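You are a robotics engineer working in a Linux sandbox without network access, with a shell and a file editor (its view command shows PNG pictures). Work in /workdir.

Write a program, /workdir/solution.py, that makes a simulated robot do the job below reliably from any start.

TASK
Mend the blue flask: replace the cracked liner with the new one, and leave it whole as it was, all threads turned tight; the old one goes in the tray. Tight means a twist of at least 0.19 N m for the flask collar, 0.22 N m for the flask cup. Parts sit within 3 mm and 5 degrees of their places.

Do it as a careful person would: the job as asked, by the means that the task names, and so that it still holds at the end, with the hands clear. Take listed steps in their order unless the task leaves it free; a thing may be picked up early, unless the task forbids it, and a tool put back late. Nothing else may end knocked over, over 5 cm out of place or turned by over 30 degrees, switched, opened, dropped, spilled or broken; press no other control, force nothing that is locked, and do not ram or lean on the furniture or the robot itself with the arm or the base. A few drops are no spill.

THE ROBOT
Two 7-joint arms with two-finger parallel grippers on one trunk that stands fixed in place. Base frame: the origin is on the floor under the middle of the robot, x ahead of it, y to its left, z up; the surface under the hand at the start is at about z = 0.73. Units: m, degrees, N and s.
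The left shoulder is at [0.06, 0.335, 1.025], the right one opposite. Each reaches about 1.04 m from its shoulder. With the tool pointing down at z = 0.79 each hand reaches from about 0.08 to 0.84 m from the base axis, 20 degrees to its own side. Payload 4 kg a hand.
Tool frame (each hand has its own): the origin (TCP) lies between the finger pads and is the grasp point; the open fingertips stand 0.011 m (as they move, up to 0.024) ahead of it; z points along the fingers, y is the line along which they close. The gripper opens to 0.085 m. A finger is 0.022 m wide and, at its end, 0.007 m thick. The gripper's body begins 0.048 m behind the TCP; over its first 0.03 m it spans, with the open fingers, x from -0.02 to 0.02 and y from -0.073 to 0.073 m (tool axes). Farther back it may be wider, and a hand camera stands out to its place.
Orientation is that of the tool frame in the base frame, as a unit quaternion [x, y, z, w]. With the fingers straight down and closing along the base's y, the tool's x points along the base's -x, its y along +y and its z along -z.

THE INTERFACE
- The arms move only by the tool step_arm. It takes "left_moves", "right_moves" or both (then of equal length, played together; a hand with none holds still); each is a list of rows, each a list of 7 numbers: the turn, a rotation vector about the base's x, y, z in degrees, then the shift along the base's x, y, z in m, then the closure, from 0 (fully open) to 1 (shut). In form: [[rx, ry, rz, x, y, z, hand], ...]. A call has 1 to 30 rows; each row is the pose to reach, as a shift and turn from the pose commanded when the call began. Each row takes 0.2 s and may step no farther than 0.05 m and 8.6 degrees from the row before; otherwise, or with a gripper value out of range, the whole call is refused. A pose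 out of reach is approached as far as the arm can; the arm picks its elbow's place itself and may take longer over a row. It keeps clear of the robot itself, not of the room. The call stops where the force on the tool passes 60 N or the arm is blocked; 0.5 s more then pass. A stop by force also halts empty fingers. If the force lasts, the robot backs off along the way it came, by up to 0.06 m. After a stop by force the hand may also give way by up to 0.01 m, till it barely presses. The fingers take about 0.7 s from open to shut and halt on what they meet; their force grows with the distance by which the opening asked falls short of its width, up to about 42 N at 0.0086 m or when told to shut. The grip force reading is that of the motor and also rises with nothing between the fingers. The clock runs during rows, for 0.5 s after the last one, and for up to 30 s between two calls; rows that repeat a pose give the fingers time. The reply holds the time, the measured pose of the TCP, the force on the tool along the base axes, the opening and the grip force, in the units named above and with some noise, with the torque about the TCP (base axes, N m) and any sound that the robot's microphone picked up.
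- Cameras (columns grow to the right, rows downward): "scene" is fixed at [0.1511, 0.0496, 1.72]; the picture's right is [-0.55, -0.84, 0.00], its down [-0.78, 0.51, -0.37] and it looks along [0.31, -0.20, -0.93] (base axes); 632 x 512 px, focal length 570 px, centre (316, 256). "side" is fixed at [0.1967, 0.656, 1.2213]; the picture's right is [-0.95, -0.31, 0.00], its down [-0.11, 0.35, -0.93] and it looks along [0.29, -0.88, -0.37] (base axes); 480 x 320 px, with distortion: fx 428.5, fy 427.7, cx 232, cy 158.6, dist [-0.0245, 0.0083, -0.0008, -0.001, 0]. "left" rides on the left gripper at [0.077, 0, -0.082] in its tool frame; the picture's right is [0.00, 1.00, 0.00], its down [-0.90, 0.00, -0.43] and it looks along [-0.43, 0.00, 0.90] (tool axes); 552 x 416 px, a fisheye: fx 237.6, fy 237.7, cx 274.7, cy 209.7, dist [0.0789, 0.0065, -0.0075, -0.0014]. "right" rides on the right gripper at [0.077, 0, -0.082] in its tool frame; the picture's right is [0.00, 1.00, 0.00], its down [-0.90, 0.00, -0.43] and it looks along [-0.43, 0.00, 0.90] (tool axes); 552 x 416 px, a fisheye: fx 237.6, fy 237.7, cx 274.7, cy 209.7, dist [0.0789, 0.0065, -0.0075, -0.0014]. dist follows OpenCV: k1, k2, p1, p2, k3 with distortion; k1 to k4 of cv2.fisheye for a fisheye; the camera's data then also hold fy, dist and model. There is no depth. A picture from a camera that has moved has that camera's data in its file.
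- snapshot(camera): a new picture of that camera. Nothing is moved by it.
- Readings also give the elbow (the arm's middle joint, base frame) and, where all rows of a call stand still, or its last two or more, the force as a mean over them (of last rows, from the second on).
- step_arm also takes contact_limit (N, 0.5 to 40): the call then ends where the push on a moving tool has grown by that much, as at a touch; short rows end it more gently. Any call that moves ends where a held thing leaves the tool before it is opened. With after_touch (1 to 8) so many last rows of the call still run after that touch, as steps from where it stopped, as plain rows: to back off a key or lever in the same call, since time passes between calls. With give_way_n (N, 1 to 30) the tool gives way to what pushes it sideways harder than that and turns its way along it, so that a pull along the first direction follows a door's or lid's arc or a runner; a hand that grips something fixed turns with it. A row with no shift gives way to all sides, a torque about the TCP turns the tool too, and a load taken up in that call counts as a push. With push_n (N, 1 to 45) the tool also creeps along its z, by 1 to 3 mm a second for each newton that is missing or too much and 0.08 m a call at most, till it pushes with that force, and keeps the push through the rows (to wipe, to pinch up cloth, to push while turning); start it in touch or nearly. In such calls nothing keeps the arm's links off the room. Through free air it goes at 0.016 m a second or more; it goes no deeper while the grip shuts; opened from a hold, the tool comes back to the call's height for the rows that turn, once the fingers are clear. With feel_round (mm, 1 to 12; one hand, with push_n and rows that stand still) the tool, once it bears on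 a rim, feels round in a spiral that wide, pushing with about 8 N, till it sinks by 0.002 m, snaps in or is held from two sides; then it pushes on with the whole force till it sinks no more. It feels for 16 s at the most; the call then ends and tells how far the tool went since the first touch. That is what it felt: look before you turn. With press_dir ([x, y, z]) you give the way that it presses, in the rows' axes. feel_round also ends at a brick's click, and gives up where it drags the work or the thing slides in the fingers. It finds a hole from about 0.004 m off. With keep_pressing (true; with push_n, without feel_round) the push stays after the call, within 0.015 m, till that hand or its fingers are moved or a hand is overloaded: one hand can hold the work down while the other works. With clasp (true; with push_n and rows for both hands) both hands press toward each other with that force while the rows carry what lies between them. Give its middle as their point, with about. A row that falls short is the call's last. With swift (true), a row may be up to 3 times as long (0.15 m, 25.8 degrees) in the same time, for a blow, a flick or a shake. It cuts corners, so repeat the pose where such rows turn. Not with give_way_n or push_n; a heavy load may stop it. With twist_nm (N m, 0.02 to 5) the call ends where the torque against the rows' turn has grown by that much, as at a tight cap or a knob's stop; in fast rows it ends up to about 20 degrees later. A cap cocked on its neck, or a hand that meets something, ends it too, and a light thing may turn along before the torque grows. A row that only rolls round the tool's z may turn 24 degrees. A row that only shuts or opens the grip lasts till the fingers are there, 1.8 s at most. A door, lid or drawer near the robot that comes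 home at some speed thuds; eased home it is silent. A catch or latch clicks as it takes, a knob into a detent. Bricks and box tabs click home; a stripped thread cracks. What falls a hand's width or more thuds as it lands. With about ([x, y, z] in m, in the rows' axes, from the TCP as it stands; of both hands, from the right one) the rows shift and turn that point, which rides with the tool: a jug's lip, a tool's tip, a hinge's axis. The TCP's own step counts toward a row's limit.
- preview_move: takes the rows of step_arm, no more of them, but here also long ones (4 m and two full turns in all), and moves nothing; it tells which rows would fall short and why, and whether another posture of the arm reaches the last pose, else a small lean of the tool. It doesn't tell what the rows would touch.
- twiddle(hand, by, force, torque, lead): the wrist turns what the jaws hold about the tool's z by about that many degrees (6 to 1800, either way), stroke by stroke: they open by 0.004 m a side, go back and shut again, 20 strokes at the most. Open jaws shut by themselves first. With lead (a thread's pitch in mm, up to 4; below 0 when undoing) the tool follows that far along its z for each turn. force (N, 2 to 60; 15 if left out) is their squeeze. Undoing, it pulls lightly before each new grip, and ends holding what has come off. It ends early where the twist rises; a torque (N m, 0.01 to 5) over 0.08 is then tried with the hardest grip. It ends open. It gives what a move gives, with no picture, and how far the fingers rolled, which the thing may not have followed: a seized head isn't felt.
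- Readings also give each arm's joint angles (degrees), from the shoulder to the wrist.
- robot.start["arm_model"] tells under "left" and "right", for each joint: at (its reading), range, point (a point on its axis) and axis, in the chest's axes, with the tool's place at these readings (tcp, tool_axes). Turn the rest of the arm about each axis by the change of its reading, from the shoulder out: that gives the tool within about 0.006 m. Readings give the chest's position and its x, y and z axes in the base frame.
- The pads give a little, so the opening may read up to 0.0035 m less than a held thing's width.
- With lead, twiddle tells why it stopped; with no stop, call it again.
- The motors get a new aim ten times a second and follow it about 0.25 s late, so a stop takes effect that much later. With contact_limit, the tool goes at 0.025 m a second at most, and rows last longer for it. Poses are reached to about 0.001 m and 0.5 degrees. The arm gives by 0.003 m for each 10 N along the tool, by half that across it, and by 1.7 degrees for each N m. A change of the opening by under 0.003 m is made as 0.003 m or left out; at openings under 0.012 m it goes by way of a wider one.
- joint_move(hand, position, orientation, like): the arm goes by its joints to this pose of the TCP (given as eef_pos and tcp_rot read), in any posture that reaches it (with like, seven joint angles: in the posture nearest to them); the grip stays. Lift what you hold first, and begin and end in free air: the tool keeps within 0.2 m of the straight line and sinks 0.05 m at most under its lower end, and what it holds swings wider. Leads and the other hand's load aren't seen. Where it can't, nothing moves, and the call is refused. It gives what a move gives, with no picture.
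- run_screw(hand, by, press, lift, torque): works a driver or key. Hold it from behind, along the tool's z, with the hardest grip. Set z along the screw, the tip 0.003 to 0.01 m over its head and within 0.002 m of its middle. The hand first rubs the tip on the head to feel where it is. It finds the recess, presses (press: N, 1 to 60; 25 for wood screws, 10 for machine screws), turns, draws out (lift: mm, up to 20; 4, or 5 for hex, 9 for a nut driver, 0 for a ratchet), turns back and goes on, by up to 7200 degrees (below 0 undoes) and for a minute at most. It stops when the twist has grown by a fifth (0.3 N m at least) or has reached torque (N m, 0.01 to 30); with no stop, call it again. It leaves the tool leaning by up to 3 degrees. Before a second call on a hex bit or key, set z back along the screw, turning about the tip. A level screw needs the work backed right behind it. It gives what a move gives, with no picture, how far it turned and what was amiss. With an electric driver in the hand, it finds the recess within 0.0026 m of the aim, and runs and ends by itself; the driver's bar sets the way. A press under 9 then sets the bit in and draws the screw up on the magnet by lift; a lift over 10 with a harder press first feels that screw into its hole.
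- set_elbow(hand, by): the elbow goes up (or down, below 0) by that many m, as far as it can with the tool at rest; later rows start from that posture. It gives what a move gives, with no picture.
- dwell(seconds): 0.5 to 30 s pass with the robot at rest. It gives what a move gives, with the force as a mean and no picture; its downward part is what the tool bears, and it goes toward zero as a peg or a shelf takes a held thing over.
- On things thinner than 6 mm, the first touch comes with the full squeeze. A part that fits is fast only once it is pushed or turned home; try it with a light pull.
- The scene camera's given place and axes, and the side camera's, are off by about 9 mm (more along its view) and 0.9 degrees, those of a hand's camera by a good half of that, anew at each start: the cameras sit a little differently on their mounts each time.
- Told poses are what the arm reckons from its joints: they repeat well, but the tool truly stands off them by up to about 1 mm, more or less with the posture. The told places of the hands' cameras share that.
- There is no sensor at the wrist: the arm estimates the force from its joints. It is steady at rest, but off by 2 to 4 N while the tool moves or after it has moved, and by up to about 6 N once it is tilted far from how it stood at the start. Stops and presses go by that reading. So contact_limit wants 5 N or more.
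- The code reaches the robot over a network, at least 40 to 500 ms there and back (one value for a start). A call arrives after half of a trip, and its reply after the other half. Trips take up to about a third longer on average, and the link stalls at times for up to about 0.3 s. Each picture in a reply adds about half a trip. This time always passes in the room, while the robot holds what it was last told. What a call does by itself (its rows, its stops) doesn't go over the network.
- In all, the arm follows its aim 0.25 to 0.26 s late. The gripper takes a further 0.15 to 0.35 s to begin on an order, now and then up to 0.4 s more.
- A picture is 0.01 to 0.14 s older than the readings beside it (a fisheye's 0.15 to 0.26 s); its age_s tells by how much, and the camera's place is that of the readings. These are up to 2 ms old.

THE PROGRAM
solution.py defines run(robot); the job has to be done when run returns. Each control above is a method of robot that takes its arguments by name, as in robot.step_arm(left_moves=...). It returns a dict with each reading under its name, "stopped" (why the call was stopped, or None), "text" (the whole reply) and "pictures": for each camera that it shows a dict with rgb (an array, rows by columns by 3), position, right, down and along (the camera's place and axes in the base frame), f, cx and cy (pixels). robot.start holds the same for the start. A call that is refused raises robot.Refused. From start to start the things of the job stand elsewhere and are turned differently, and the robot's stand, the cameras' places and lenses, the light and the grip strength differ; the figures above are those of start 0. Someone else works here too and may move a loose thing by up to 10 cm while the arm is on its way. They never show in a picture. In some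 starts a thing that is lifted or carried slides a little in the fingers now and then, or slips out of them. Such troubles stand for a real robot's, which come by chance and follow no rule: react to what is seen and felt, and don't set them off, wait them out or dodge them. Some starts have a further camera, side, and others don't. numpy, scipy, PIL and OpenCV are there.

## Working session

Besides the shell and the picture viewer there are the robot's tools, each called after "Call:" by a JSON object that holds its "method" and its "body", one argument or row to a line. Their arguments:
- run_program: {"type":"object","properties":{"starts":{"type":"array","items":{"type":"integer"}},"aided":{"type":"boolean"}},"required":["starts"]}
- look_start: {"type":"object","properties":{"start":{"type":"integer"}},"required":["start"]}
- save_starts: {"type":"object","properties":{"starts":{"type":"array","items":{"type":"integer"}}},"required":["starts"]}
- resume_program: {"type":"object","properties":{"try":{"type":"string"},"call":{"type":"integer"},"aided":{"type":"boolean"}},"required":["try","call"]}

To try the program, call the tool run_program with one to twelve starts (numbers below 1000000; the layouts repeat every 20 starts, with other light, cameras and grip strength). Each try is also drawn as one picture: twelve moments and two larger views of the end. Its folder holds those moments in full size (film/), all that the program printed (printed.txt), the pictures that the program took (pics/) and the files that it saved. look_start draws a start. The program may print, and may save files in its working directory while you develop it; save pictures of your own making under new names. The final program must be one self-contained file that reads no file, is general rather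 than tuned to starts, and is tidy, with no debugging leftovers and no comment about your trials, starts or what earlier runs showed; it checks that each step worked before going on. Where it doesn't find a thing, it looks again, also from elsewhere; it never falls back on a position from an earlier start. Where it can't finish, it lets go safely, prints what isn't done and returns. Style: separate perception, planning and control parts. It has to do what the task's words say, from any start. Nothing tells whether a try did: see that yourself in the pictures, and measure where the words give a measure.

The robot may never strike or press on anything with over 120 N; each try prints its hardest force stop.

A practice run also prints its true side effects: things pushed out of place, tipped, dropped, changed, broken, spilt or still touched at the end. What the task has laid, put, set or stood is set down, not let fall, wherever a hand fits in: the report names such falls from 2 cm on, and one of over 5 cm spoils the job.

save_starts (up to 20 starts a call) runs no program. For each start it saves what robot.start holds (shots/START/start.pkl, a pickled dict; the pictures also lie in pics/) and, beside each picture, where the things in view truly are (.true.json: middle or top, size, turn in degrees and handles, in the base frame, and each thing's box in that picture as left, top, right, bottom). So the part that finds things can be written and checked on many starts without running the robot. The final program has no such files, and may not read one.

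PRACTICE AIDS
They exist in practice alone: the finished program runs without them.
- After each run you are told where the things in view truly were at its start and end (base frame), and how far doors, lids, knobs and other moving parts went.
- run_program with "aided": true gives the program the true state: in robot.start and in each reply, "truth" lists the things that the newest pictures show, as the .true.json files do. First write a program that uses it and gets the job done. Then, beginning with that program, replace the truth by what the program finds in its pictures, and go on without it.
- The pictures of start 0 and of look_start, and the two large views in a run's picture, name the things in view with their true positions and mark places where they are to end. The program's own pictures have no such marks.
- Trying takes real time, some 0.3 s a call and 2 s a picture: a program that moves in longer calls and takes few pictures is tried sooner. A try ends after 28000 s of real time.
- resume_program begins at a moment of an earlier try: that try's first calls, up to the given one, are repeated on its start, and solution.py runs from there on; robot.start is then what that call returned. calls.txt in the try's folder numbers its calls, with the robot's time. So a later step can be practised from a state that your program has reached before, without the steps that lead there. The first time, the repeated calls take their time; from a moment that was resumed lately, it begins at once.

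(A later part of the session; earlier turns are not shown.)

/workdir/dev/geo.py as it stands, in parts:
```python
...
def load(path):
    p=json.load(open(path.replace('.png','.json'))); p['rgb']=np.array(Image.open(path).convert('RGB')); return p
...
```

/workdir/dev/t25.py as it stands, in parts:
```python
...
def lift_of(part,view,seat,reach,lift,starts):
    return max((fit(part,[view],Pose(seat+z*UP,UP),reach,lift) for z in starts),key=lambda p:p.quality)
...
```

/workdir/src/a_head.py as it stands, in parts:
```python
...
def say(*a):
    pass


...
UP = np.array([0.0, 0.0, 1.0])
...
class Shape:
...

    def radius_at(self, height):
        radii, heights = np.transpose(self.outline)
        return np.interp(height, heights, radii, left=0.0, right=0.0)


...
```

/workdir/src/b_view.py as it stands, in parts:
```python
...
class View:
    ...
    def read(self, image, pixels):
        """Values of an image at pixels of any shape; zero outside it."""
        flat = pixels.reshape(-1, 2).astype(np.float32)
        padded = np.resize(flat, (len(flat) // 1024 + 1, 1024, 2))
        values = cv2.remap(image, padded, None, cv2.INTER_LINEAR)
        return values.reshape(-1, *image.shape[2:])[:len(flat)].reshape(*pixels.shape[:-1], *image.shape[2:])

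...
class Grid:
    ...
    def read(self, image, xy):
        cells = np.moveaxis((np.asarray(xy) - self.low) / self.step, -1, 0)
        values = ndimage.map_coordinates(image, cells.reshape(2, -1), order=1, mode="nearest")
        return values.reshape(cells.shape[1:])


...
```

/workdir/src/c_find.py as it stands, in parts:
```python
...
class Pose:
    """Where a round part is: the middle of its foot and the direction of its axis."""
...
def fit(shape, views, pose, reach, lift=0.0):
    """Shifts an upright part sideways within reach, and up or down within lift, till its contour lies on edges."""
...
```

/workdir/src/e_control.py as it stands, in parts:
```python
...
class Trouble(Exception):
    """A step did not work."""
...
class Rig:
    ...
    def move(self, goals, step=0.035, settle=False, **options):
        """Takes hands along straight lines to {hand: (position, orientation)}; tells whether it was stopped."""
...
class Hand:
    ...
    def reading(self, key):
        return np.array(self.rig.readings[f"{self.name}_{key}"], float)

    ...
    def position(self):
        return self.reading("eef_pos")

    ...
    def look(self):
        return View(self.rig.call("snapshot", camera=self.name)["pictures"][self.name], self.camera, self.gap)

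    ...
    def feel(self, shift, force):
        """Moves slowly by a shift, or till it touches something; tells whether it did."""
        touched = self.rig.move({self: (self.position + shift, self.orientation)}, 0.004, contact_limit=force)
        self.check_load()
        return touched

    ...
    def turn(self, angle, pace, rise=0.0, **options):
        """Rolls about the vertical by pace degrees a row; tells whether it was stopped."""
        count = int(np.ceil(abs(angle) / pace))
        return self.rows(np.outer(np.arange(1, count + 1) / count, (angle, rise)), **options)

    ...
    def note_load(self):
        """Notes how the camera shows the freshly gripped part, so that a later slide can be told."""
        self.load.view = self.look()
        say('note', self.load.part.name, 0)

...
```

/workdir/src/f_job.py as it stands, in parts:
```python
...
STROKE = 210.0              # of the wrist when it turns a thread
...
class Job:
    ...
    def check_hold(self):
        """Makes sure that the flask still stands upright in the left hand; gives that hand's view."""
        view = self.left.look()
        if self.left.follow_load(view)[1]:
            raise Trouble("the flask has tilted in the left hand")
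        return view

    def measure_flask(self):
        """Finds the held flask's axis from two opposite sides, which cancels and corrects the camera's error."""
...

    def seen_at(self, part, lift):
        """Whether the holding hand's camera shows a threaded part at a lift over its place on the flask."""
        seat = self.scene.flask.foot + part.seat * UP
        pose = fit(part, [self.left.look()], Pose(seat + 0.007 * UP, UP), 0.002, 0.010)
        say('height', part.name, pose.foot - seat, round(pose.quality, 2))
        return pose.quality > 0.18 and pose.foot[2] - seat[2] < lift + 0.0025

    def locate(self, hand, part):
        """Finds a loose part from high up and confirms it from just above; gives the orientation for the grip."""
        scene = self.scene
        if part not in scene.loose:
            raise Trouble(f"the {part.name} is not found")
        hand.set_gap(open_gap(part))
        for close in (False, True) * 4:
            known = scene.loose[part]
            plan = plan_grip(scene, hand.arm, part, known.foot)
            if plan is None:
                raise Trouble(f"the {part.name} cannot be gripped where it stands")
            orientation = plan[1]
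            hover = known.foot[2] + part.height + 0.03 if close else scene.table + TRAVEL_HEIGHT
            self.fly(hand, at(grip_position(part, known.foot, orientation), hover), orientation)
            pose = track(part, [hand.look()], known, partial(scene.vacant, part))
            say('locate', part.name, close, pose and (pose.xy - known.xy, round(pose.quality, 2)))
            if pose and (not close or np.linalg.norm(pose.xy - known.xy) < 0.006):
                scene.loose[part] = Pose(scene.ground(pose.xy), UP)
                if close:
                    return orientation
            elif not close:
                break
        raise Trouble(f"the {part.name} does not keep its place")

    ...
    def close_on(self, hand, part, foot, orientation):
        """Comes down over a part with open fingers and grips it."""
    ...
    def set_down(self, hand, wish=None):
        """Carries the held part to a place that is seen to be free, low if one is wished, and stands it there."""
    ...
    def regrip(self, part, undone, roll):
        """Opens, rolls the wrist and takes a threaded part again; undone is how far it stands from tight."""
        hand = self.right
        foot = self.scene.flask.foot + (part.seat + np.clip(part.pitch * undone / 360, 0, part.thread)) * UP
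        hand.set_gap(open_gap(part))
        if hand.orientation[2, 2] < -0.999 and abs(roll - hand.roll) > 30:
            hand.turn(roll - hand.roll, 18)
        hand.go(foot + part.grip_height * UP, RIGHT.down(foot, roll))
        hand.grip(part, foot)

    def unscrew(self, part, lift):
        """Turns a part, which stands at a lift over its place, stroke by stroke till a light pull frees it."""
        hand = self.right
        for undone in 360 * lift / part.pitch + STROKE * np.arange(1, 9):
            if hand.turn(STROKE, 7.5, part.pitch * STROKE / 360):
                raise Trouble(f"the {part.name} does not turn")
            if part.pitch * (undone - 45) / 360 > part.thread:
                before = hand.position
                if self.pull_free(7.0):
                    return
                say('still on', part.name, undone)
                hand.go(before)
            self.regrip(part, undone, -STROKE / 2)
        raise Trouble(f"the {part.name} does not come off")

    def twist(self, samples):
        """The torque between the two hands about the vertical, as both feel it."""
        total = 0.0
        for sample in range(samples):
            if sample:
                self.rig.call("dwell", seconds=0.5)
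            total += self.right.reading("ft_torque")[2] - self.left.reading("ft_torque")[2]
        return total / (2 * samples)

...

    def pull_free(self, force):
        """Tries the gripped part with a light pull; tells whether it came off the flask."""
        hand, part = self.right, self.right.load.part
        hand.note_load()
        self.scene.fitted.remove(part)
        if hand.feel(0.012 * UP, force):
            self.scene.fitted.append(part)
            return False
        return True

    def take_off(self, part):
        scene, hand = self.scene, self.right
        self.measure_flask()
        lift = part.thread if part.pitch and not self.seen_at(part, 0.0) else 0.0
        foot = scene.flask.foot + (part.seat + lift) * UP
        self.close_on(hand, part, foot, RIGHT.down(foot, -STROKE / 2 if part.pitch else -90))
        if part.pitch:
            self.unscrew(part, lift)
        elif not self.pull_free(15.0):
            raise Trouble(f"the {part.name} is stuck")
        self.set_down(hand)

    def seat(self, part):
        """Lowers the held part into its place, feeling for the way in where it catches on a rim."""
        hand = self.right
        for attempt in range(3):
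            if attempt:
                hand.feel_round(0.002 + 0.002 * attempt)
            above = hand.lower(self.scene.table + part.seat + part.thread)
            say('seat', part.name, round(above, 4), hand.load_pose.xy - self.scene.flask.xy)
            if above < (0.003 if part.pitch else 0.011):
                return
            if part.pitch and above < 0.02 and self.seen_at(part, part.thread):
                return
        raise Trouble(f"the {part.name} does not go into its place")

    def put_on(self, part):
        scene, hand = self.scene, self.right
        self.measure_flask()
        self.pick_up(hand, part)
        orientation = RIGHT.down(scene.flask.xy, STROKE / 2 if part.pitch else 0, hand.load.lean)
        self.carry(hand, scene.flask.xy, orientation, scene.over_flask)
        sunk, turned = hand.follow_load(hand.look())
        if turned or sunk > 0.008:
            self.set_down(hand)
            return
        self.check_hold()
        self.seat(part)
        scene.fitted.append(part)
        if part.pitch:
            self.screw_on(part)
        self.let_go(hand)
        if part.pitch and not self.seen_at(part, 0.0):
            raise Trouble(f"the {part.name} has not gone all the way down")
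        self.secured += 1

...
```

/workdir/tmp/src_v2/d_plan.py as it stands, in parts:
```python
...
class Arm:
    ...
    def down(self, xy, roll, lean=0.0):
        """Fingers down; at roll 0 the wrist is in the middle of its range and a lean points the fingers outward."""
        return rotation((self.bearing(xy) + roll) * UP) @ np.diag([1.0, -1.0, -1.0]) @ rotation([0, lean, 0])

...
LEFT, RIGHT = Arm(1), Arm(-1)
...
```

```bash
cd /workdir; cat src/d_plan.py
```

```text
# ======================================================================================
# Planning
# ======================================================================================

TRAVEL_HEIGHT = 0.27        # of an empty hand over the table
HEADROOM = 0.025            # of a carried part over the flask
LOW_CARRY = 0.015           # of a part that is only shifted on the table
FLASK_LIFTS = (0.015, 0.05)
STANDOFF = 0.125            # of the holding hand from the flask's axis, before it closes in
WORK_REACH = 0.61           # of the flask from the right shoulder


@dataclass(frozen=True)
class Arm:
    """Reach and orientations of one arm; side is 1 for the left and -1 for the right."""
    side: int

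    @property
    def shoulder(self):
        return np.array([0.06, 0.335 * self.side, 1.025])

    def spread(self, xy):
        return np.linalg.norm(np.asarray(xy)[..., :2] - self.shoulder[:2], axis=-1)

    def bearing(self, xy):
        return np.degrees(np.arctan2(xy[1] - self.shoulder[1], xy[0] - self.shoulder[0]))

    def down(self, xy, roll, lean=0.0):
        """Fingers down; at roll 0 the wrist is in the middle of its range and a lean points the fingers outward."""
        return rotation((self.bearing(xy) + roll) * UP) @ np.diag([1.0, -1.0, -1.0]) @ rotation([0, lean, 0])

    def roll(self, xy, orientation):
        return wrap(np.degrees(np.arctan2(orientation[0, 1], -orientation[1, 1])) - self.bearing(xy))

    def elbow_and_wrist(self, position, orientation):
        """With the elbow at its highest; None where the pose is out of easy reach."""
        upper, fore = 0.4208, 0.3143
        wrist = position - 0.3095 * orientation[:, 2]
        distance = np.linalg.norm(wrist - self.shoulder)
        if not 0.27 < distance < 0.716:
            return None
        line = (wrist - self.shoulder) / distance
        along = (upper ** 2 - fore ** 2 + distance ** 2) / (2 * distance)
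        lift = (UP - line * line[2]) / np.sqrt(1 - line[2] ** 2)
        elbow = self.shoulder + along * line + np.sqrt(upper ** 2 - along ** 2) * lift
        return (elbow, wrist) if (wrist - elbow) @ orientation[:, 2] / fore > np.cos(np.radians(110)) else None

    def reaches(self, position, orientation):
        return self.elbow_and_wrist(position, orientation) is not None

    def upright_joints(self, xy, roll):
        return [-self.side * self.bearing(xy), 20, 0, 75, 0, 90, -self.side * roll]

    def rest_pose(self):
        position = np.array([0.40, 0.02 + 0.28 * self.side, 1.10])
        return position, self.down(position, 0)

    def survey_poses(self, attempt):
        """Poses from which the table is seen from many sides, heights and slants, other ones at each attempt."""
        aside = 0.025 * heading(135 * attempt) * (attempt > 0)
        for x, y, z, roll, lean in ((0.42, 0.17, 1.08, 60, (-18, -10)), (0.53, 0.16, 1.12, -25, (0, 0)),
                                    (0.52, 0.20, 1.05, -20, (-24, 0)), (0.46, 0.15, 1.06, -110, (0, 0)),
                                    (0.42, 0.20, 1.08, -40, (0, -24))):
            position = at(aside + (x, 0.04 + self.side * y), z)
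            slant = rotation([self.side * lean[0], lean[1], 0])
            yield position, slant @ self.down(position, -self.side * roll)


LEFT, RIGHT = Arm(1), Arm(-1)


def sideways(azimuth):
    """Fingers nearly level and pointing along an azimuth, with the camera on top."""
    return rotation(azimuth * UP) @ rotation([0, 3, 0]) @ np.array([[0.0, 0, 1], [0, -1, 0], [1, 0, 0]])


SIDEWAYS_REST = np.array([0.42, 0.22, 1.10]), sideways(-80)
SIDEWAYS_JOINTS = [0, 50, 0, 110, 90, -90, 0]


def hand_balls(position, orientation, gap):
    """Gripper, camera and wrist as balls (x, y, z, radius) in the base frame."""
    balls = [(0, 0, -0.09, 0.04), (-0.033, 0, -0.092, 0.022), (0.077, 0, -0.107, 0.025)]
    balls += [(0, 0, -back, 0.047) for back in (0.15, 0.20, 0.25)]
    for side in (-1, 1):
        balls += [(0.006, side * (gap / 2 + 0.005), 0.014, 0.007), (-0.006, side * (gap / 2 + 0.005), 0.014, 0.007),
                  (0, side * (gap / 2 + 0.006), -0.008, 0.012), (0, side * (gap / 2 + 0.014), -0.038, 0.019),
                  (0, side * 0.035, -0.065, 0.024), (0.03, side * 0.025, -0.152, 0.032), (0, side * 0.04, -0.31, 0.05)]
    balls = np.array(balls)
    return np.column_stack([position + balls[:, :3] @ orientation.T, balls[:, 3]])


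def open_gap(shape):
    return min(shape.width + 0.024, FULL_GAP)


def grip_position(shape, foot, orientation):
    """Where the tool's centre goes to grip an upright part; a leaning hand pivots about the fingertips."""
    slant = np.hypot(*orientation[:2, 2])
    return foot + (shape.grip_height - 0.0155 + 0.005 * slant) * UP - 0.0155 * orientation[:, 2]


def beyond(first, second):
    """Signed distance from a solid, given how far a point lies beyond it in two directions at right angles."""
    return np.hypot(np.maximum(first, 0), np.maximum(second, 0)) + np.minimum(np.maximum(first, second), 0)


@dataclass
class Hold:
    """How the left hand holds the flask: from which side, where, and how high it carries it there."""
    azimuth: float
    spot: np.ndarray
    lift: float


@dataclass
class Scene:
    """What is known of the table: the flask, the parts that stand loose, the tray and the left hand's hold."""
    surroundings: Surroundings
    table: float
    tray: Tray
    flask: Pose
    fitted: list
    loose: dict
    hold: Hold = None

    @property
    def over_flask(self):
        return self.table + flask_shape(self.fitted).height + HEADROOM

    def without(self, part):
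        return replace(self, loose={other: pose for other, pose in self.loose.items() if other != part})

    def having(self, part, xy):
        return replace(self, loose={**self.loose, part: Pose(self.ground(xy), UP)})

    def held(self, hold):
        return replace(self, hold=hold, flask=Pose(self.ground(hold.spot), UP))

    def in_tray(self, xy):
        return self.tray.outside(xy[:2]) < 0

    def ground(self, xy):
        return at(xy, self.table + TRAY_FLOOR * self.in_tray(xy))

    def vacant(self, part, xy):
        """Whether a loose part could stand at these points, which nothing else is known to take up."""
        others = [(CASING, self.flask), *self.without(part).loose.items()]
        free = np.all([np.linalg.norm(xy - pose.xy, axis=-1) > part.radius + other.radius - 0.008
                       for other, pose in others], axis=0)
        return free & (self.tray.outside(xy) > 0) if part is NEW_LINER else free

    def hold_pose(self, xy, azimuth, back=0.0):
        return at(xy - back * heading(azimuth), self.table + CASING.grip_height), sideways(azimuth)

    def approach(self, xy, azimuth):
        """The balls that the left hand sweeps as it closes in on a place."""
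        return np.vstack([hand_balls(*self.hold_pose(xy, azimuth, back), FULL_GAP)
                          for back in np.linspace(0, STANDOFF, 4)])

    def clearance(self, balls, flask=True):
        """The least distance of each set of balls from the things on the table."""
        points = balls[..., :3]
        distance = np.minimum(self.surroundings.distance(points),
                              beyond(self.tray.outside(points[..., :2]), points[..., 2] - self.table - TRAY_SIZE[2]))
        posts = [(pose.xy, part.radius, pose.foot[2] + part.height) for part, pose in self.loose.items()]
        if flask:
            posts += [(self.flask.xy, part.radius, self.table + part.seat + part.height)
                      for part in (CASING, *self.fitted)]
        if self.hold:
            holder = hand_balls(*self.hold_pose(self.flask.xy, self.hold.azimuth), CASING.width)
            posts += [(ball[:2], ball[3], ball[2] + ball[3]) for ball in holder]
        for xy, radius, top in posts:
            distance = np.minimum(distance, beyond(np.linalg.norm(points[..., :2] - xy, axis=-1) - radius,
                                                   points[..., 2] - top))
        return (distance - balls[..., 3]).min(-1)


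def read_scene(views, table, fitted, loose):
    """The scene that the views show, given what was last on the flask and on the table; None if it is not seen."""
    missing = [part for part in PARTS if part not in fitted and part not in loose]
    options = [(fitted, fitted)] + [(fitted + [part], fitted + [replace(part, seat=part.seat + part.thread)])
                                    for part in missing if part.seat == ASSEMBLY[min(len(fitted), 3)].seat]
    flasks = [(find(flask_shape(shown), views, table), parts) for parts, shown in options]
    flask, fitted = max(flasks, key=lambda found: found[0].quality if found[0] else 0.0)
    tray = find_tray(views, table)
    if flask is None or tray is None:
        return None
    scene = Scene(None, table, tray, flask, list(fitted), {})
    for part, known in loose.items():
        pose = judge(part, views, known.foot)
        if pose.quality > SEEN:
            scene = scene.having(part, pose.xy)
    for part in PARTS:
        if part not in scene.fitted and part not in scene.loose:
            pose = find(part, views, table, allowed=partial(scene.vacant, part))
            scene = scene.having(part, pose.xy) if pose else scene
    spots = [pose.xy for pose in (flask, *scene.loose.values())]
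    return replace(scene, surroundings=Surroundings(views, table, tray, spots))


def best_grip(scene, arm, part, foot, lean, margin=0.006):
    """The freest orientation for gripping or releasing a part that stands at foot, with its cost; None if none."""
    scene, choices = scene.without(part), []
    highest = scene.table + max(TRAVEL_HEIGHT, CASING.height + HEADROOM + part.grip_height)
    for roll in range(-120, 121, 15):
        orientation = arm.down(foot, roll, lean)
        position = grip_position(part, foot, orientation)
        if arm.reaches(position, orientation) and arm.reaches(at(position, highest), orientation):
            choices.append((roll, orientation, hand_balls(position, orientation, open_gap(part))))
    if not choices:
        return None
    room = scene.clearance(np.array([balls for _, _, balls in choices]))
    costs = 10 * np.maximum(0.025 - room, 0) + [0.0003 * abs(roll) for roll, _, _ in choices]
    best = np.where(room > margin, costs, np.inf).argmin()
    return (costs[best], choices[best][1]) if room[best] > margin else None


def plan_grip(scene, arm, part, foot):
    """Cost, orientation and lean for picking a part up; only a liner may be taken with a leaning hand."""
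    for lean in (0, 12, 24) if part in (NEW_LINER, OLD_LINER) else (0,):
        grip = best_grip(scene, arm, part, foot, lean)
        if grip:
            return grip[0] + 0.01 * lean, grip[1], lean
    return None


def plan_route(scene, arm, part, start, goal, height):
    """Waypoints and the lowest foot height, from height on, at which a held part gets from start to goal."""
    scene, ring = scene.without(part), heading(np.arange(0, 360, 30)).T
    levels = ((0, 0), (0, part.radius), (part.grip_height - 0.024, part.width / 2 + 0.012),
              (part.grip_height + 0.025, part.width / 2 + 0.035), (part.grip_height + 0.08, 0.10))
    body = np.concatenate([np.column_stack([radius * ring, np.full((len(ring), 2), (z, 0))]) for z, radius in levels])
    vias = (start + goal) / 2 + Grid(0.04, (-0.2, -0.2), (0.21, 0.21)).xy.reshape(-1, 2)
    vias = vias[(arm.spread(vias) > 0.3) & (arm.spread(vias) < max(arm.spread(start), arm.spread(goal), 0.58))]
    vias = vias[np.argsort(np.linalg.norm(vias - start, axis=1) + np.linalg.norm(vias - goal, axis=1))]

    def room(a, b, z):
        line = np.linspace(a, b, int(np.linalg.norm(b - a) / 0.012) + 2)
        if z < scene.table + 0.025 and scene.surroundings.bare_radius(line).min() < 0.01:
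            return -1.0
        return scene.clearance(body + np.column_stack([line, np.full((len(line), 2), (z, 0))])[:, None]).min()

    for z in height + np.array([0.0, 0.02, 0.04]):
        needed = min(0.012, room(start, start, z) - 0.002, room(goal, goal, z) - 0.002)
        if needed < -0.012:
            continue
        if room(start, goal, z) > needed:
            return [goal], z
        for via in vias:
            if room(start, via, z) > needed and room(via, goal, z) > needed:
                return [via, goal], z
    return None


def spots_for(scene, part, near):
    """Places on bare wood where the right hand can stand a part and fetch it again, with costs, best first."""
    scene = scene.without(part)
    xy = scene.surroundings.grid.xy[::2, ::2].reshape(-1, 2)
    spread, bare, from_tray = RIGHT.spread(xy), scene.surroundings.bare_radius(xy), scene.tray.outside(xy)
    usable = (bare > part.radius + 0.015) & (from_tray > part.radius + 0.015) & (spread > 0.3) & (spread < 0.64)
    usable &= xy[:, 1] > -0.34
    cost = (np.linalg.norm(xy - near, axis=1) + 4 * np.maximum(0.075 - bare, 0) + 3 * np.maximum(0.06 - from_tray, 0)
            + 2 * np.maximum(abs(spread - 0.46) - 0.10, 0) + 2 * np.maximum(-0.25 - xy[:, 1], 0))
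    others = [(scene.flask.xy, 0.14)] + [(pose.xy, 0.13 if max(other.height, part.height) > 0.1 else 0.10)
                                         for other, pose in scene.loose.items()]
    for place, berth in others:
        distance = np.linalg.norm(xy - place, axis=1)
        usable &= distance > berth - 0.03
        cost += 6 * np.maximum(berth - distance, 0)
    if scene.hold:
        for ball in scene.approach(scene.flask.xy, scene.hold.azimuth):
            usable &= beyond(np.linalg.norm(xy - ball[:2], axis=1) - part.radius,
                             ball[2] - scene.table - part.height) > ball[3] + 0.01
    for index in np.flatnonzero(usable)[np.argsort(cost[usable])]:
        grip = best_grip(scene, RIGHT, part, at(xy[index], scene.table), 0, margin=0.012)
        if grip:
            yield cost[index] + grip[0], xy[index]


def spots_in_tray(scene):
    """Places on the tray's middle line where the right hand can stand the old liner, from the centre out."""
    for along in (0, 0.02, -0.02, 0.04, -0.04, 0.06, -0.06):
        xy = scene.tray.xy + along * heading(scene.tray.yaw)
        if best_grip(scene, RIGHT, OLD_LINER, scene.ground(xy), 0, margin=0.015):
            yield xy


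def plan_set_down(scene, arm, load, wish):
    """Foot and hand orientation for standing a held part: as wished, in the tray if it belongs there, or nearby."""
    places = chain([] if wish is None else [wish], spots_in_tray(scene) if load.part is OLD_LINER else [],
                   (xy for _, xy in spots_for(scene, load.part, scene.flask.xy)))
    for xy in places:
        grip = best_grip(scene, arm, load.part, scene.ground(xy), load.lean)
        if grip:
            return scene.ground(xy), grip[1]
    return None


def side_is_free(scene, xy, azimuth, margin):
    """Whether the left hand can come down beside a place and close in on it from an azimuth."""
    position, orientation = scene.hold_pose(xy, azimuth, STANDOFF)
    stations = (at(position, scene.table + TRAVEL_HEIGHT), position, scene.hold_pose(xy, azimuth)[0])
    return (all(LEFT.reaches(station, orientation) for station in stations)
            and scene.clearance(scene.approach(xy, azimuth), flask=False) > margin)


def way_is_free(scene, hold, margin):
    """Whether the left hand can carry the flask straight to the hold's spot."""
    rim = np.column_stack([CASING.radius * heading(np.arange(0, 360, 30)).T, np.zeros((12, 2))])
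    carried = [np.vstack([hand_balls(*scene.hold_pose(xy, hold.azimuth), FULL_GAP), rim + (*xy, scene.table, 0),
                          rim + (*xy, scene.table + 0.1, 0)]) + (0, 0, hold.lift, 0)
               for xy in np.linspace(scene.flask.xy, hold.spot, 20)]
    room = replace(scene, hold=None).clearance(np.array(carried), flask=False)
    return room.min() > min(margin, 0.01, room[0] - 0.002, room[-1] - 0.002)


def hold_fits(scene, hold, margin):
    """Whether the left hand can take the flask and bring it to the work spot, and the right hand turn above it."""
    if not all(side_is_free(scene, xy, hold.azimuth, margin) for xy in (scene.flask.xy, hold.spot)):
        return False
    above = at(hold.spot, scene.table + COLLAR.seat + COLLAR.grip_height)
    turning = np.vstack([hand_balls(above, RIGHT.down(above, roll), FULL_GAP) for roll in range(-120, 121, 30)])
    return scene.clearance(turning, flask=False) > margin and (not hold.lift or way_is_free(scene, hold, margin))


def possible_holds(scene, margin):
    """Ways to hold the flask at the few nearest spots that suit both hands."""
    start = scene.flask.xy
    xy = scene.surroundings.grid.xy[::2, ::2].reshape(-1, 2)
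    xy = xy[(abs(RIGHT.spread(xy) - 0.48) < WORK_REACH - 0.50) & (scene.surroundings.bare_radius(xy) > 0.06)
            & (scene.tray.outside(xy) > 0.045) & (np.linalg.norm(xy - start, axis=1) > 0.02)]
    spots = list(xy[np.argsort(np.linalg.norm(xy - start, axis=1))])
    if 0.33 < RIGHT.spread(start) < WORK_REACH:
        spots.insert(0, start)
    azimuths = [azimuth for azimuth in range(-105, -44, 10) if side_is_free(scene, start, azimuth, margin)]
    taken = []
    for spot in spots[:120]:
        if len(taken) == 3 or any(np.linalg.norm(spot - other) < 0.06 for other in taken):
            continue
        holds = []
        for azimuth in azimuths:
            ways = (Hold(azimuth, spot, lift) for lift in ((0.0,) if spot is start else FLASK_LIFTS))
            holds += [next((hold for hold in ways if hold_fits(scene, hold, margin)), None)]
        if any(holds):
            taken.append(spot)
            yield from filter(None, holds)


def plan_clearing(scene, hold, part, margin):
    """Cost, arm and place for getting a part out of the hold's way and into the right hand's reach."""
    foot, working = scene.loose[part].foot, scene.held(hold)

    def harmless(xy):
        return hold_fits(replace(scene, loose={}).having(part, xy), hold, margin + 0.005)

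    grip = plan_grip(working, RIGHT, part, foot)
    if grip and RIGHT.spread(foot) < 0.68 and harmless(foot):
        return grip[0], None, foot[:2]
    grips = {arm: plan_grip(scene, arm, part, foot) for arm in (LEFT, RIGHT)}
    arms = sorted((arm for arm in grips if grips[arm]), key=lambda arm: grips[arm][0])
    for cost, xy in islice(spots_for(working, part, (foot[:2] + hold.spot) / 2), 60):
        if np.linalg.norm(xy - scene.flask.xy) < 0.11 or not harmless(xy):
            continue
        for arm in arms:
            if best_grip(scene, arm, part, scene.ground(xy), grips[arm][2]):
                route = plan_route(scene, arm, part, foot[:2], xy, foot[2] + LOW_CARRY)
                if route:
                    return 0.1 + cost + grips[arm][0] + 5 * (route[1] - scene.table), arm, xy
    return None


def plan_around(scene, hold, margin):
    """The cost of working with a hold, and the moves (part, arm, place) that must come first; None if it won't do."""
    cost, moves = 0.002 * abs(hold.azimuth + 75), []
    if hold.lift:
        cost += 0.25 + 2 * hold.lift + np.linalg.norm(hold.spot - scene.flask.xy)
    for part in (part for part in ASSEMBLY if part in scene.loose):
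        clearing = plan_clearing(scene, hold, part, margin)
        if clearing is None:
            return None
        price, arm, place = clearing
        cost, scene = cost + price, scene.having(part, place)
        moves += [(part, arm, place)] if arm else []
    if OLD_LINER in scene.fitted:
        working = scene.held(hold)
        cost += 0.5 * (next(spots_in_tray(working), None) is None)
        for part in scene.fitted[:0:-1]:
            price, place = next(spots_for(working, part, hold.spot), (2.0, hold.spot))
            cost, working = cost + 0.5 * price, working.having(part, place)
    return cost, moves


def plan_work(scene):
    """The cheapest hold with the moves that must come first; None if there is none."""
    fixed = replace(scene, loose={part: pose for part, pose in scene.loose.items() if part not in ASSEMBLY})
    for margin in (0.012, 0.004):
        plans = [(hold, plan_around(scene, hold, margin)) for hold in possible_holds(fixed, margin)]
        plans = [(plan[0], hold, plan[1]) for hold, plan in plans if plan]
        if plans:
            say('plan', margin, len(plans), min(plan[0] for plan in plans))
            return min(plans, key=lambda plan: plan[0])[1:]
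    return None


def plan_return(scene, home):
    """How the held flask can be brought back to a place; None if the way is not free."""
    ways = (Hold(scene.hold.azimuth, home, lift) for lift in FLASK_LIFTS)
    if not side_is_free(replace(scene, hold=None), home, scene.hold.azimuth, 0.0):
        return None
    return next((way for way in ways if way_is_free(scene, way, 0.004)), None)
```

```bash
cd /workdir; cat src/b_view.py; cat dev/hook.py; cat dev/t25.py; cat dev/x_trouble.py
```

```text
# ======================================================================================
# Perception: pictures and the calibration of the hand cameras
# ======================================================================================

def ramp(value, low, high):
    """0 at low and beyond, 1 at high and beyond."""
    return np.clip((value - low) / (high - low), 0.0, 1.0)


class Camera:
    """What is learnt about a hand camera: how it sits on its mount and how it sees wood."""

    def __init__(self):
        self.mount = np.zeros(6)
        self.wood = np.zeros(2)


class View:
    """One picture of a hand camera, placed in the base frame."""

    def __init__(self, picture, camera, gap):
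        self.picture, self.camera, self.gap = picture, camera, gap
        self.told_origin = np.array(picture["position"], float)
        self.told_axes = Rotation.from_matrix([picture[k] for k in ("right", "down", "along")]).as_matrix()
        self.focal = np.array([picture["f"], picture["fy"]])
        self.centre = np.array([picture["cx"], picture["cy"]])
        self.log = cv2.GaussianBlur(np.log(picture["rgb"].astype(np.float32) + 8), (0, 0), 0.7)
        self.place(camera.mount)

    def place(self, mount):
        self.origin = self.told_origin + mount[3:] @ self.told_axes
        self.axes = rotation(mount[:3]).T @ self.told_axes
        self.clear = self.unhidden()

    def trim(self, shift):
        """Corrects the camera's mount so that what this view shows appears moved by a shift."""
        self.camera.mount[3:] += self.told_axes @ shift
        self.place(self.camera.mount)

    def distort(self, angle):
        return angle * np.polyval([*self.picture["dist"][::-1], 1.0], angle * angle)

    def project(self, points):
        local = (points - self.origin) @ self.axes.T
        spread = np.hypot(local[..., 0], local[..., 1]) + 1e-9
        angle = np.minimum(np.arctan2(spread, local[..., 2]), 1.45)
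        return self.centre + self.focal * local[..., :2] * (self.distort(angle) / spread)[..., None]

    def bearings(self, pixels):
        """Unit rays through pixels, in the camera's own axes."""
        flat = (pixels - self.centre) / self.focal
        spread = np.linalg.norm(flat, axis=-1) + 1e-9
        angles = np.linspace(0, 1.4, 600)
        angle = np.interp(spread, self.distort(angles), angles)
        return np.concatenate([flat * (np.sin(angle) / spread)[..., None], np.cos(angle)[..., None]], -1)

    def read(self, image, pixels):
        """Values of an image at pixels of any shape; zero outside it."""
        flat = pixels.reshape(-1, 2).astype(np.float32)
        padded = np.resize(flat, (len(flat) // 1024 + 1, 1024, 2))
        values = cv2.remap(image, padded, None, cv2.INTER_LINEAR)
        return values.reshape(-1, *image.shape[2:])[:len(flat)].reshape(*pixels.shape[:-1], *image.shape[2:])

    def unhidden(self):
        """1 where the picture shows the room, 0 on the hand's own fingers and outside the lens."""
        mask = np.zeros(self.log.shape[:2], np.uint8)
        cv2.circle(mask, tuple(self.centre.round().astype(int)), 268, 1, -1)
        for box in hand_boxes(self.gap):
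            points = (box_points(box, 0.01) - CAMERA_IN_TOOL) @ CAMERA_AXES_IN_TOOL.T
            pixels = self.project(self.told_origin + points @ self.told_axes)
            cv2.fillConvexPoly(mask, cv2.convexHull(pixels.round().astype(np.int32)), 0)
        return cv2.erode(mask, np.ones((5, 5)), borderValue=0).astype(np.float32)

    @cached_property
    def chroma(self):
        """Red against green and green against blue."""
        return -np.diff(cv2.GaussianBlur(self.log, (0, 0), 0.8), axis=2)

    @cached_property
    def tones(self):
        """Brightness and two colour differences, for finding edges."""
        mix = np.array([[0.33, 0.34, 0.33], [1.0, -1.0, 0.0], [0.0, 1.0, -1.0]], np.float32)
        tones = cv2.GaussianBlur(self.picture["rgb"].astype(np.float32) @ mix.T, (0, 0), 0.8)
        return tones * (130 / max(np.percentile(tones[..., 0][self.clear > 0], 80), 30)).astype(np.float32)

    @cached_property
    def colours(self):
        """How much each pixel looks like each material, from 0 to 1."""
        red, yellow = np.moveaxis(self.chroma - self.camera.wood.astype(np.float32), 2, 0)
        wood = ramp(yellow, -0.28, -0.16) * ramp(yellow, 0.30, 0.20) * ramp(abs(red), 0.17, 0.10)
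        light = self.log[..., 1]
        shade = light - np.percentile(light[self.clear > 0], 80)
        pale = ramp(yellow, -0.14, -0.24) * ramp(yellow, -0.85, -0.75) * ramp(abs(red + 0.12), 0.26, 0.18)
        return {"wood": wood,
                "blue": ramp(yellow, -0.62, -0.78) * ramp(red, -0.18, -0.30),
                "red": ramp(red, 0.25, 0.45),
                "cream": pale * ramp(yellow + red, -0.72, -0.58) * ramp(shade, -0.9, -0.5),
                "pale": pale,
                "dull": pale * ramp(shade, 0.25, -0.1),
                "black": ramp(yellow, -0.15, -0.3) * ramp(shade, -0.4, -0.8),
                "dark": ramp(yellow, -0.1, -0.25) * (0.4 + 0.6 * ramp(shade, -0.4, -1.2))}


class Grid:
    """Square cells over the part of the table that the hands can work on."""

    def __init__(self, step, low=(0.12, -0.66), high=(0.92, 0.66)):
        self.step, self.low = step, np.array(low)
        self.xy = np.stack(np.meshgrid(*[np.arange(a, b, step) for a, b in zip(low, high)], indexing="ij"), -1)

    def points(self, z):
        return np.dstack([self.xy, np.full(self.xy.shape[:2], z)])

    def read(self, image, xy):
        cells = np.moveaxis((np.asarray(xy) - self.low) / self.step, -1, 0)
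        values = ndimage.map_coordinates(image, cells.reshape(2, -1), order=1, mode="nearest")
        return values.reshape(cells.shape[1:])


def learn_wood(views):
    """The commonest colour of the table top in the pictures of one camera."""
    points = Grid(0.01, (0.36, -0.3), (0.56, 0.3)).points(TABLE_GUESS)
    samples = []
    for view in views:
        pixels = view.project(points)
        samples.append(view.read(view.chroma, pixels)[view.read(view.clear, pixels) > 0.99])
    samples = np.concatenate(samples)
    return np.median(samples[samples[:, 1] > np.percentile(samples[:, 1], 45)], axis=0)


def grain_map(view, grid, table):
    """The wood grain as seen from straight above, and where it is seen well."""
    points = grid.points(table)
    pixels = view.project(points)
    light = view.read(view.log.mean(2), pixels)
    near = np.linalg.norm(points - view.origin, axis=2) < 1.55 * (view.origin[2] - table)
    good = ((view.read(view.colours["wood"] * view.clear, pixels) > 0.5) & near).astype(np.float32)
    good = cv2.erode(cv2.medianBlur(good, 5), np.ones((5, 5)))
    mean = cv2.GaussianBlur(light * good, (0, 0), 3.5) / (cv2.GaussianBlur(good, (0, 0), 3.5) + 1e-6)
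    return cv2.GaussianBlur(np.clip(light - mean, -0.08, 0.08) * good, (0, 0), 0.7), good


def match_grain(first, second, reach, half=20):
    """Cells of the first grain map, where they lie in the second, and the 2x2 weight of each match."""
    (grain_a, good_a), (grain_b, good_b) = first, second
    shared = cv2.blur(good_a * good_b, (2 * half + 1,) * 2)
    edge, matches = half + reach, []
    for row in range(edge, shared.shape[0] - edge - 1, 3 * half // 2):
        for col in range(edge, shared.shape[1] - edge - 1, 3 * half // 2):
            if shared[row, col] < 0.75:
                continue
            score = cv2.matchTemplate(grain_b[row - edge:row + edge + 1, col - edge:col + edge + 1],
                                      grain_a[row - half:row + half + 1, col - half:col + half + 1],
                                      cv2.TM_CCORR_NORMED)
            i, j = np.unravel_index(score.argmax(), score.shape)
            if score[i, j] < 0.45 or min(i, j) == 0 or max(i, j) == 2 * reach:
                continue
            s = score[i - 1:i + 2, j - 1:j + 2].astype(float)
            cross = (s[0, 2] + s[2, 0] - s[0, 0] - s[2, 2]) / 4
            curve = np.array([[2 * s[1, 1] - s[0, 1] - s[2, 1], cross], [cross, 2 * s[1, 1] - s[1, 0] - s[1, 2]]])
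            if np.linalg.eigvalsh(curve)[0] < 0.01:
                continue
            peak = np.linalg.solve(curve, [(s[2, 1] - s[0, 1]) / 2, (s[1, 2] - s[1, 0]) / 2])
            if abs(peak).max() < 1.5:
                cell = np.array([row, col])
                matches.append((cell, cell + peak + (i - reach, j - reach),
                                np.linalg.cholesky(curve / np.trace(curve) * 2).T))
    return matches


def calibrate(views):
    """Fits the cameras' mounts and the table's height so that the grain agrees between the views.

    Returns the table's height and the number of grain patches that agree within a millimetre.
    """
    cameras = list({id(view.camera): view.camera for view in views}.values())
    owner = np.array([cameras.index(view.camera) for view in views])
    told_origin = np.array([view.told_origin for view in views])
    told_axes = np.array([view.told_axes for view in views])
    mount_spread = np.array([0.6, 0.6, 0.6, 0.004, 0.004, 0.004])
    pose_spread = np.array([0.04, 0.04, 0.04, 0.0003, 0.0003, 0.0003])
    grid, unknowns = Grid(0.0016), np.zeros(1 + 6 * len(cameras) + 6 * len(views))

    def unpack(x):
        mounts = x[1:1 + 6 * len(cameras)].reshape(-1, 6) * mount_spread
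        return TABLE_GUESS + 0.001 * x[0], mounts, mounts[owner] + x[-6 * len(views):].reshape(-1, 6) * pose_spread

    def misfit(x):
        table, _, poses = unpack(x)
        origins = told_origin + np.einsum("ni,nij->nj", poses[:, 3:], told_axes)
        axes = np.einsum("nji,njk->nik", rotation(poses[:, :3]), told_axes)
        rays = np.einsum("mpi,mpij->mpj", bearings, axes[pairs])
        hits = origins[pairs] + rays * ((table - origins[pairs][..., 2]) / rays[..., 2])[..., None]
        return np.einsum("mij,mj->mi", weights, hits[:, 0, :2] - hits[:, 1, :2])

    for reach in (14, 4):
        table = unpack(unknowns)[0]
        maps = [grain_map(view, grid, table) for view in views]
        pairs, bearings, weights = [], [], []
        for pair in combinations(range(len(views)), 2):
            for *cells, weight in match_grain(maps[pair[0]], maps[pair[1]], reach):
                pairs.append(pair)
                weights.append(weight)
                bearings.append([views[k].bearings(views[k].project(at(grid.low + grid.step * cell, table)))
                                 for k, cell in zip(pair, cells)])
        if len(pairs) < 30:
            return table, 0
        pairs, bearings, weights = np.array(pairs), np.array(bearings), np.array(weights)
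        for tolerance in (0.006, 0.002, 0.0008, 0.0005):
            errors = misfit(unknowns)
            trust = 1 / np.sqrt(1 + (errors ** 2).sum(1, keepdims=True) / tolerance ** 2) / (1.5 * tolerance)
            slopes = np.array([((misfit(unknowns + 1e-3 * step) - errors) * trust).ravel() / 1e-3
                               for step in np.eye(len(unknowns))])
            unknowns = unknowns - np.linalg.solve(slopes @ slopes.T + np.eye(len(unknowns)),
                                                  slopes @ (errors * trust).ravel() + unknowns)
        table, mounts, _ = unpack(unknowns)
        for camera, mount in zip(cameras, mounts):
            camera.mount = mount
        for view in views:
            view.place(view.camera.mount)
    say('calib', len(pairs), np.median(np.linalg.norm(misfit(unknowns), axis=1)) * 1000, unknowns[-6 * len(views):].reshape(-1, 6).std(0))
    return table, int((np.linalg.norm(misfit(unknowns), axis=1) < 0.001).sum())


# ---- development only: logs every call and reply
import json as _json
class _Spy:
    def __init__(s, r):
        s._r = r; s.start = r.start; s.Refused = r.Refused; s._f = open('calls.jsonl', 'w'); s._n = 0
        s._log('start', {}, r.start)
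    def _plain(s, v):
        if isinstance(v, dict): return {k: s._plain(x) for k, x in v.items() if k not in ('rgb', 'box')}
        if isinstance(v, (list, tuple)): return [s._plain(x) for x in v]
        if isinstance(v, np.ndarray): return v.tolist()
        if isinstance(v, np.generic): return v.item()
        return v
    def _log(s, name, k, r):
        import sys
        stack = []; f = sys._getframe(2)
        while f and f.f_code.co_name != 'run': stack.append(f.f_code.co_name); f = f.f_back
        s._f.write(_json.dumps({'n': s._n, 'call': name, 'stack': stack[::-1], 'args': s._plain(k), 'reply': s._plain(r)}) + '\n'); s._f.flush()
    def say(s, *a):
        s._f.write(_json.dumps({'n': s._n, 'call': 'say', 'text': ' '.join(str(v) for v in a)}) + '\n'); s._f.flush()
    def __getattr__(s, name):
        f = getattr(s._r, name)
        def call(**k):
            s._n += 1
            try: r = f(**k)
            except s._r.Refused as e:
                s.say('REFUSED', name, e); raise
            s._log(name, k, r); return r
        return call
_run = run
def run(robot):
    global say
    np.set_printoptions(precision=4, suppress=True, linewidth=200)
    spy = _Spy(robot); say = spy.say
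    _run(spy)
exec(open('/workdir/dev/lib.py').read())
say=lambda *a:None
def lift_of(part,view,seat,reach,lift,starts):
    return max((fit(part,[view],Pose(seat+z*UP,UP),reach,lift) for z in starts),key=lambda p:p.quality)
for d in sorted(sum([glob.glob('/workdir/runs/'+a+'*') for a in sys.argv[1:]],[])):
    L,V=job_run(d); byn={v.n:v for v in V}; out=[]
    for c in L:
        if c['call']=='say' and c['text'].startswith("height") and len(out)<8:
            name=c['text'].split()[1]; part=PARTS_[name]; v=byn[c['n']]
            seat=at(v.truth['casing']['centre'],v.table+part.seat); true=true_foot(v,name)[2]-0.73-part.seat
            t0=time.time(); p=lift_of(part,v,seat,0.004,0.003,np.arange(0,0.017,0.004))
            out.append(f"{name[:3]} {true*1000:.0f}>{(p.foot[2]-seat[2])*1000:.1f} q{p.quality:.2f}")
    print(d[-3:],' | '.join(out),round(time.time()-t0,1))


# ---- development only: forced troubles
import sys as _sys
_SETS = [
    [('take_off/set_down/carry', 'cup', 2, 'raise'), ('take_off/unscrew/turn', 'collar', 2, 'raise'), ('put_on/measure_flask', None, 2, 'raise'),
     ('screw_on/turn', 'collar', 2, 'raise'), ('put_on/seat', 'cup', 1, 'raise')],
    [('take_hold/set_down/carry', 'new liner', 2, 'raise'), ('take_hold/shift_flask/bring', None, 1, 'raise'), ('take_off/set_down/carry', 'cracked liner', 2, 'raise'),
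     ('put_on/carry', 'new liner', 2, 'raise'), ('put_on/let_go', None, 4, 'raise'), ('put_flask_back/shift_flask/bring', None, 2, 'raise')],
    [('take_off/pull_free', 'stopper', 2, 'drop'), ('take_off/pull_free', 'cracked liner', 2, 'drop'), ('unscrew/pull_free', 'cup', 2, 'drop'),
     ('unscrew/pull_free', 'collar', 2, 'drop'), ('put_on/pick_up/note_load', 'collar', 1, 'liftdrop'), ('put_on/pick_up/note_load', 'new liner', 1, 'liftdrop')],
]
_call = Rig.call
_state = {}
def _forced(self, name, **k):
    reply = _call(self, name, **k)
    if 'set' not in _state:
        _state['set'] = [list(t) for t in _SETS[_CHOOSE(self.robot.start)]]; say('FORCED SET', _state['set'])
    stack = []; f = _sys._getframe(1)
    while f and f.f_code.co_name != 'run': stack.append(f.f_code.co_name); f = f.f_back
    stack = '/'.join(stack[::-1])
    for t in _state['set']:
        hands = [h for h in (self.right, self.left) if h.load and h.load.part.name == t[1]]
        if t[2] > 0 and t[0] in stack and (t[1] is None or hands) and 'clear_hands' not in stack:
            t[2] -= 1
            if t[2] == 0:
                say('FORCED', t, stack)
                if t[3] == 'raise': raise Trouble('forced')
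                h = hands[0]
                if t[3] == 'liftdrop': _call(self, 'step_arm', **{h.name + '_moves': [[0, 0, 0, 0, 0, 0.02, 1.0]]})
                _call(self, 'step_arm', **{h.name + '_moves': [[0, 0, 0, 0, 0, 0, 0.0]]})
                _call(self, 'step_arm', **{h.name + '_moves': [[0, 0, 0, 0, 0, 0.04, 0.0], [0, 0, 0, 0, 0, 0.07, 0.0]]})
                _call(self, 'step_arm', **{h.name + '_moves': [[0, 0, 0, 0, 0, 0, 1.0]]})
                if name == 'snapshot': h.check_load()
    return reply
Rig.call = _forced
def _CHOOSE(start):
    c = [t['centre'] for t in start['truth'] if t['name'] == 'flask casing'][0]
    spread = np.hypot(c[0] - 0.06, c[1] + 0.335)
    return 1 if spread > 0.615 else 0 if int(abs(start['right_eef_pos'][0]) * 1e4) % 2 else 2
```

```bash
cd /workdir; cp -r src tmp/src_v3; python - <<'EOF'
import re
p='src/f_job.py'; s=open(p).read()
a=s.index('    def seen_at(self'); b=s.index('    def locate(self')
s=s[:a]+'''    def lift_of(self, part):
        """How far over its place the holding hand's camera shows a threaded part; endless if it does not show it."""
        view, seat = self.left.look(), self.scene.flask.foot + part.seat * UP
        poses = [fit(part, [view], Pose(seat + lift * UP, UP), 0.004, 0.003) for lift in np.arange(0, 0.017, 0.004)]
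        pose = max(poses, key=lambda pose: pose.quality)
        say('height', part.name, pose.foot - seat, round(pose.quality, 2))
        return pose.foot[2] - seat[2] if pose.quality > 0.3 else np.inf

'''+s[b:]
a=s.index('    def unscrew(self'); b=s.index('    def twist(self')
s=s[:a]+'''    def unscrew(self, part, start):
        """Turns a part, which is undone by some angle at the start, stroke by stroke till a light pull frees it."""
        for undone in start + STROKE * np.arange(8):
            at_end = undone >= part.turns
            if at_end and self.pull_free(7.0):
                return
            if undone > start:
                self.regrip(part, undone, -STROKE / 2)
            limit = {"twist_nm": 0.6} if at_end else {}
            if self.right.turn(STROKE, 7.5, part.pitch * STROKE / 360, **limit) and not at_end:
                raise Trouble(f"the {part.name} does not turn")
        raise Trouble(f"the {part.name} does not come off")

'''+s[b:]
a=s.index('    def pull_free(self'); b=s.index('    def seat(self')
s=s[:a]+'''    def pull_free(self, force):
        """Tries the gripped part with two light pulls; tells whether it came off, and eases back if it did not."""
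        left, right, part = self.left, self.right, self.right.load.part
        before = {hand: (hand.position, hand.orientation) for hand in (left, right)}
        apart = right.position[2] - left.position[2]
        right.note_load()
        self.scene.fitted.remove(part)
        for _ in range(2):
            right.feel(0.012 * UP, force)
            say('pull', part.name, round(right.position[2] - left.position[2] - apart, 4), right.reading('wrist_force'))
            if right.position[2] - left.position[2] > apart + 0.008:
                return True
        self.scene.fitted.append(part)
        self.rig.move(before, 0.004, settle=True)
        return False

    def take_off(self, part):
        scene, hand = self.scene, self.right
        self.measure_flask()
        loose = part.pitch > 0 and self.lift_of(part) > 0.0035
        foot = scene.flask.foot + (part.seat + loose * part.thread) * UP
        self.close_on(hand, part, foot, RIGHT.down(foot, -STROKE / 2 if part.pitch else -90))
        if part.pitch:
            self.unscrew(part, loose * part.turns)
        elif not self.pull_free(15.0):
            raise Trouble(f"the {part.name} is stuck")
        self.set_down(hand)

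'''+s[b:]
s=s.replace("if part.pitch and above < 0.02 and self.seen_at(part, part.thread):","if part.pitch and above < 0.02 and self.lift_of(part) < part.thread + 0.0025:")
s=s.replace("if part.pitch and not self.seen_at(part, 0.0):\n            raise","if part.pitch and self.lift_of(part) > 0.0025:\n            raise")
s=s.replace("the flask has tilted in the left hand","the flask has moved in the left hand")
s=s.replace("""        hand = self.right
        undone = 360 * part.thread / part.pitch
""","""        hand, undone = self.right, part.turns
""")
open(p,'w').write(s)
p='src/a_head.py'; s=open(p).read()
s=s.replace('''    def radius_at(self, height):''','''    @property
    def turns(self):
        """The angle from the start of its thread to the end."""
        return 360 * self.thread / self.pitch

    def radius_at(self, height):''')
open(p,'w').write(s)
EOF
grep -n "seen_at" src/*.py; cat dev/show.py; cat dev/lib.py | head -80
```

```text
import sys,json,glob,re,numpy as np
np.set_printoptions(precision=4,suppress=True,linewidth=200)
# show.py run [from_call] [to_call] [flags: c calls, t truth]
d=glob.glob('/workdir/runs/*'+sys.argv[1]+'*')[-1] if not sys.argv[1].startswith('/') else sys.argv[1]
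a=int(sys.argv[2]) if len(sys.argv)>2 else 0; b=int(sys.argv[3]) if len(sys.argv)>3 else 10**6; fl=sys.argv[4] if len(sys.argv)>4 else ''
last={}; t=0
for l in open(d+'/calls.jsonl'):
    c=json.loads(l)
    if c['call']!='say': t=c['reply'].get('time_s',t)
    ch=[]
    if c['call']!='say':
        for x in c['reply'].get('truth') or []:
            if 'centre' in x and re.search('flask|liner|tray',x['name']):
                v=(*x['centre'],x.get('tilt',0),x.get('yaw',0)); o=last.get(x['name'])
                if o is None or np.abs(np.array(v[:3])-o[:3]).max()>0.0015 or abs(v[3]-o[3])>1 or ('y' in fl and abs(v[4]-o[4])>2):
                    ch.append(f"{x['name'].replace('flask ','')} {v[:3]} t{v[3]} y{v[4]:.0f}"); last[x['name']]=v
    if not a<=c['n']<=b: continue
    if c['call']=='say': print(c['n'],f'{t:.0f}s',c['text'].replace('np.float64','').replace('np.float32','')[:230]); continue
    r=c['reply']
    if ch and 't' in fl: print(c['n'],'   T',*ch,sep=' | ')
    if 'c' in fl and c['call'] not in('snapshot','start'):
        h='left' if 'left_moves' in c['args'] and 'right_moves' not in c['args'] or c['args'].get('hand')=='left' else 'right'
        print(c['n'],f'{t:.0f}s','/'.join(c['stack'][-4:-1]),h[0],r[h+'_eef_pos'],'F',r[h+'_wrist_force'],'gap',r[h+'_finger_gap'],(r['stopped'] or '')[:70],r.get('sound') or r.get('sounds') or '')
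    elif r.get('stopped') and 's' in fl: print(c['n'],'STOP',r['stopped'][:100])
import sys,glob,time; sys.path.insert(0,'/workdir/dev')
from rec import *
for _f in sorted(glob.glob('/workdir/src/*.py')): exec(compile(open(_f).read(),_f,'exec'))
say=print
np.set_printoptions(suppress=True,precision=2,linewidth=220)
def views_of(L,cams=None):
    cams=cams or {'left':Camera(),'right':Camera()}; V=[]; gap={}
    for c in L:
        if c['call']=='say': continue
        for h in cams:
            gap[h]=c['reply'].get(h+'_finger_gap',gap.get(h))
            p=(c['reply'].get('pictures') or {}).get(h)
            if p and 'rgb' in p:
                v=View(p,cams[h],gap[h]); v.hand=h; v.call=c; V.append(v)
    return V,cams
def save(im,name='a.png'): Image.fromarray(np.clip(im,0,255).astype(np.uint8)).save('/workdir/tmp/'+name)
def tile(ims,cols):
    ims=list(ims)+[ims[0]*0]*(-len(ims)%cols)
    return np.vstack([np.hstack(ims[i:i+cols]) for i in range(0,len(ims),cols)])
import pickle
def survey(d):
    L=load_run(d); cal=pickle.load(open('/workdir/tmp/cal.pkl','rb'))[d]; C={h:Camera() for h in cal}
    for h in C: C[h].mount,C[h].wood=cal[h]
    return L,views_of(L,C)[0],truths(L)
def draw(v,shape,pose,im=None,col=(255,0,0)):
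    im=v.picture['rgb'].copy() if im is None else im
    P,_=contour(shape,pose,v.origin); u=v.project(P); ok=v.read(v.clear,u)>0.5
    for a in u[ok].round().astype(int): im[a[1],a[0]]=col
    return im
import re
def job_run(d):
    """calls, views (with the run's own calibration); each view gets .n, .tcp, .R, .truth, .stack"""
    d=glob.glob('/workdir/runs/*'+d+'*')[-1] if not d.startswith('/') else d
    L=load_run(d); C={h:Camera() for h in('left','right')}; table=0.73
    for c in L:
        if c['call']=='say' and c['text'].startswith('cal '):
            x=np.array([float(v) for v in re.findall(r'-?\d+\.\d*(?:e-?\d+)?',c['text'])]); table=x[0]
            C['left'].mount,C['left'].wood,C['right'].mount,C['right'].wood=x[1:7],x[7:9],x[9:15],x[15:17]
    V=[]; R={}
    for c in L:
        if c['call']=='say': continue
        R.update(c['reply'])
        for h in C:
            p=(c['reply'].get('pictures') or {}).get(h)
            if p and 'rgb' in p:
                v=View(p,C[h],R[h+'_finger_gap']); v.hand=h; v.n=c['n']; v.stack=c['stack']; v.table=table
                v.tcp=np.array(R[h+'_eef_pos']); v.R=Rotation.from_quat(R[h+'_tcp_rot']).as_matrix(); v.readings=dict(R)
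                v.truth={t['name'].replace('flask ',''):t for t in c['reply'].get('truth') or [] if 'centre' in t}; V.append(v)
    return L,V
_P=PARTS; PARTS_={p.name:p for p in(CUP,COLLAR,STOPPER,NEW_LINER,OLD_LINER,CASING)}
def true_foot(v,name):
    t=v.truth.get(name); return None if t is None else np.array(t['centre'])-UP*{'collar':0.0185,'stopper':0.0155}.get(name,PARTS_[name].height/2)
def gam(im,g=0.7): return np.ascontiguousarray((255*(im/255.)**g).astype(np.uint8))
```

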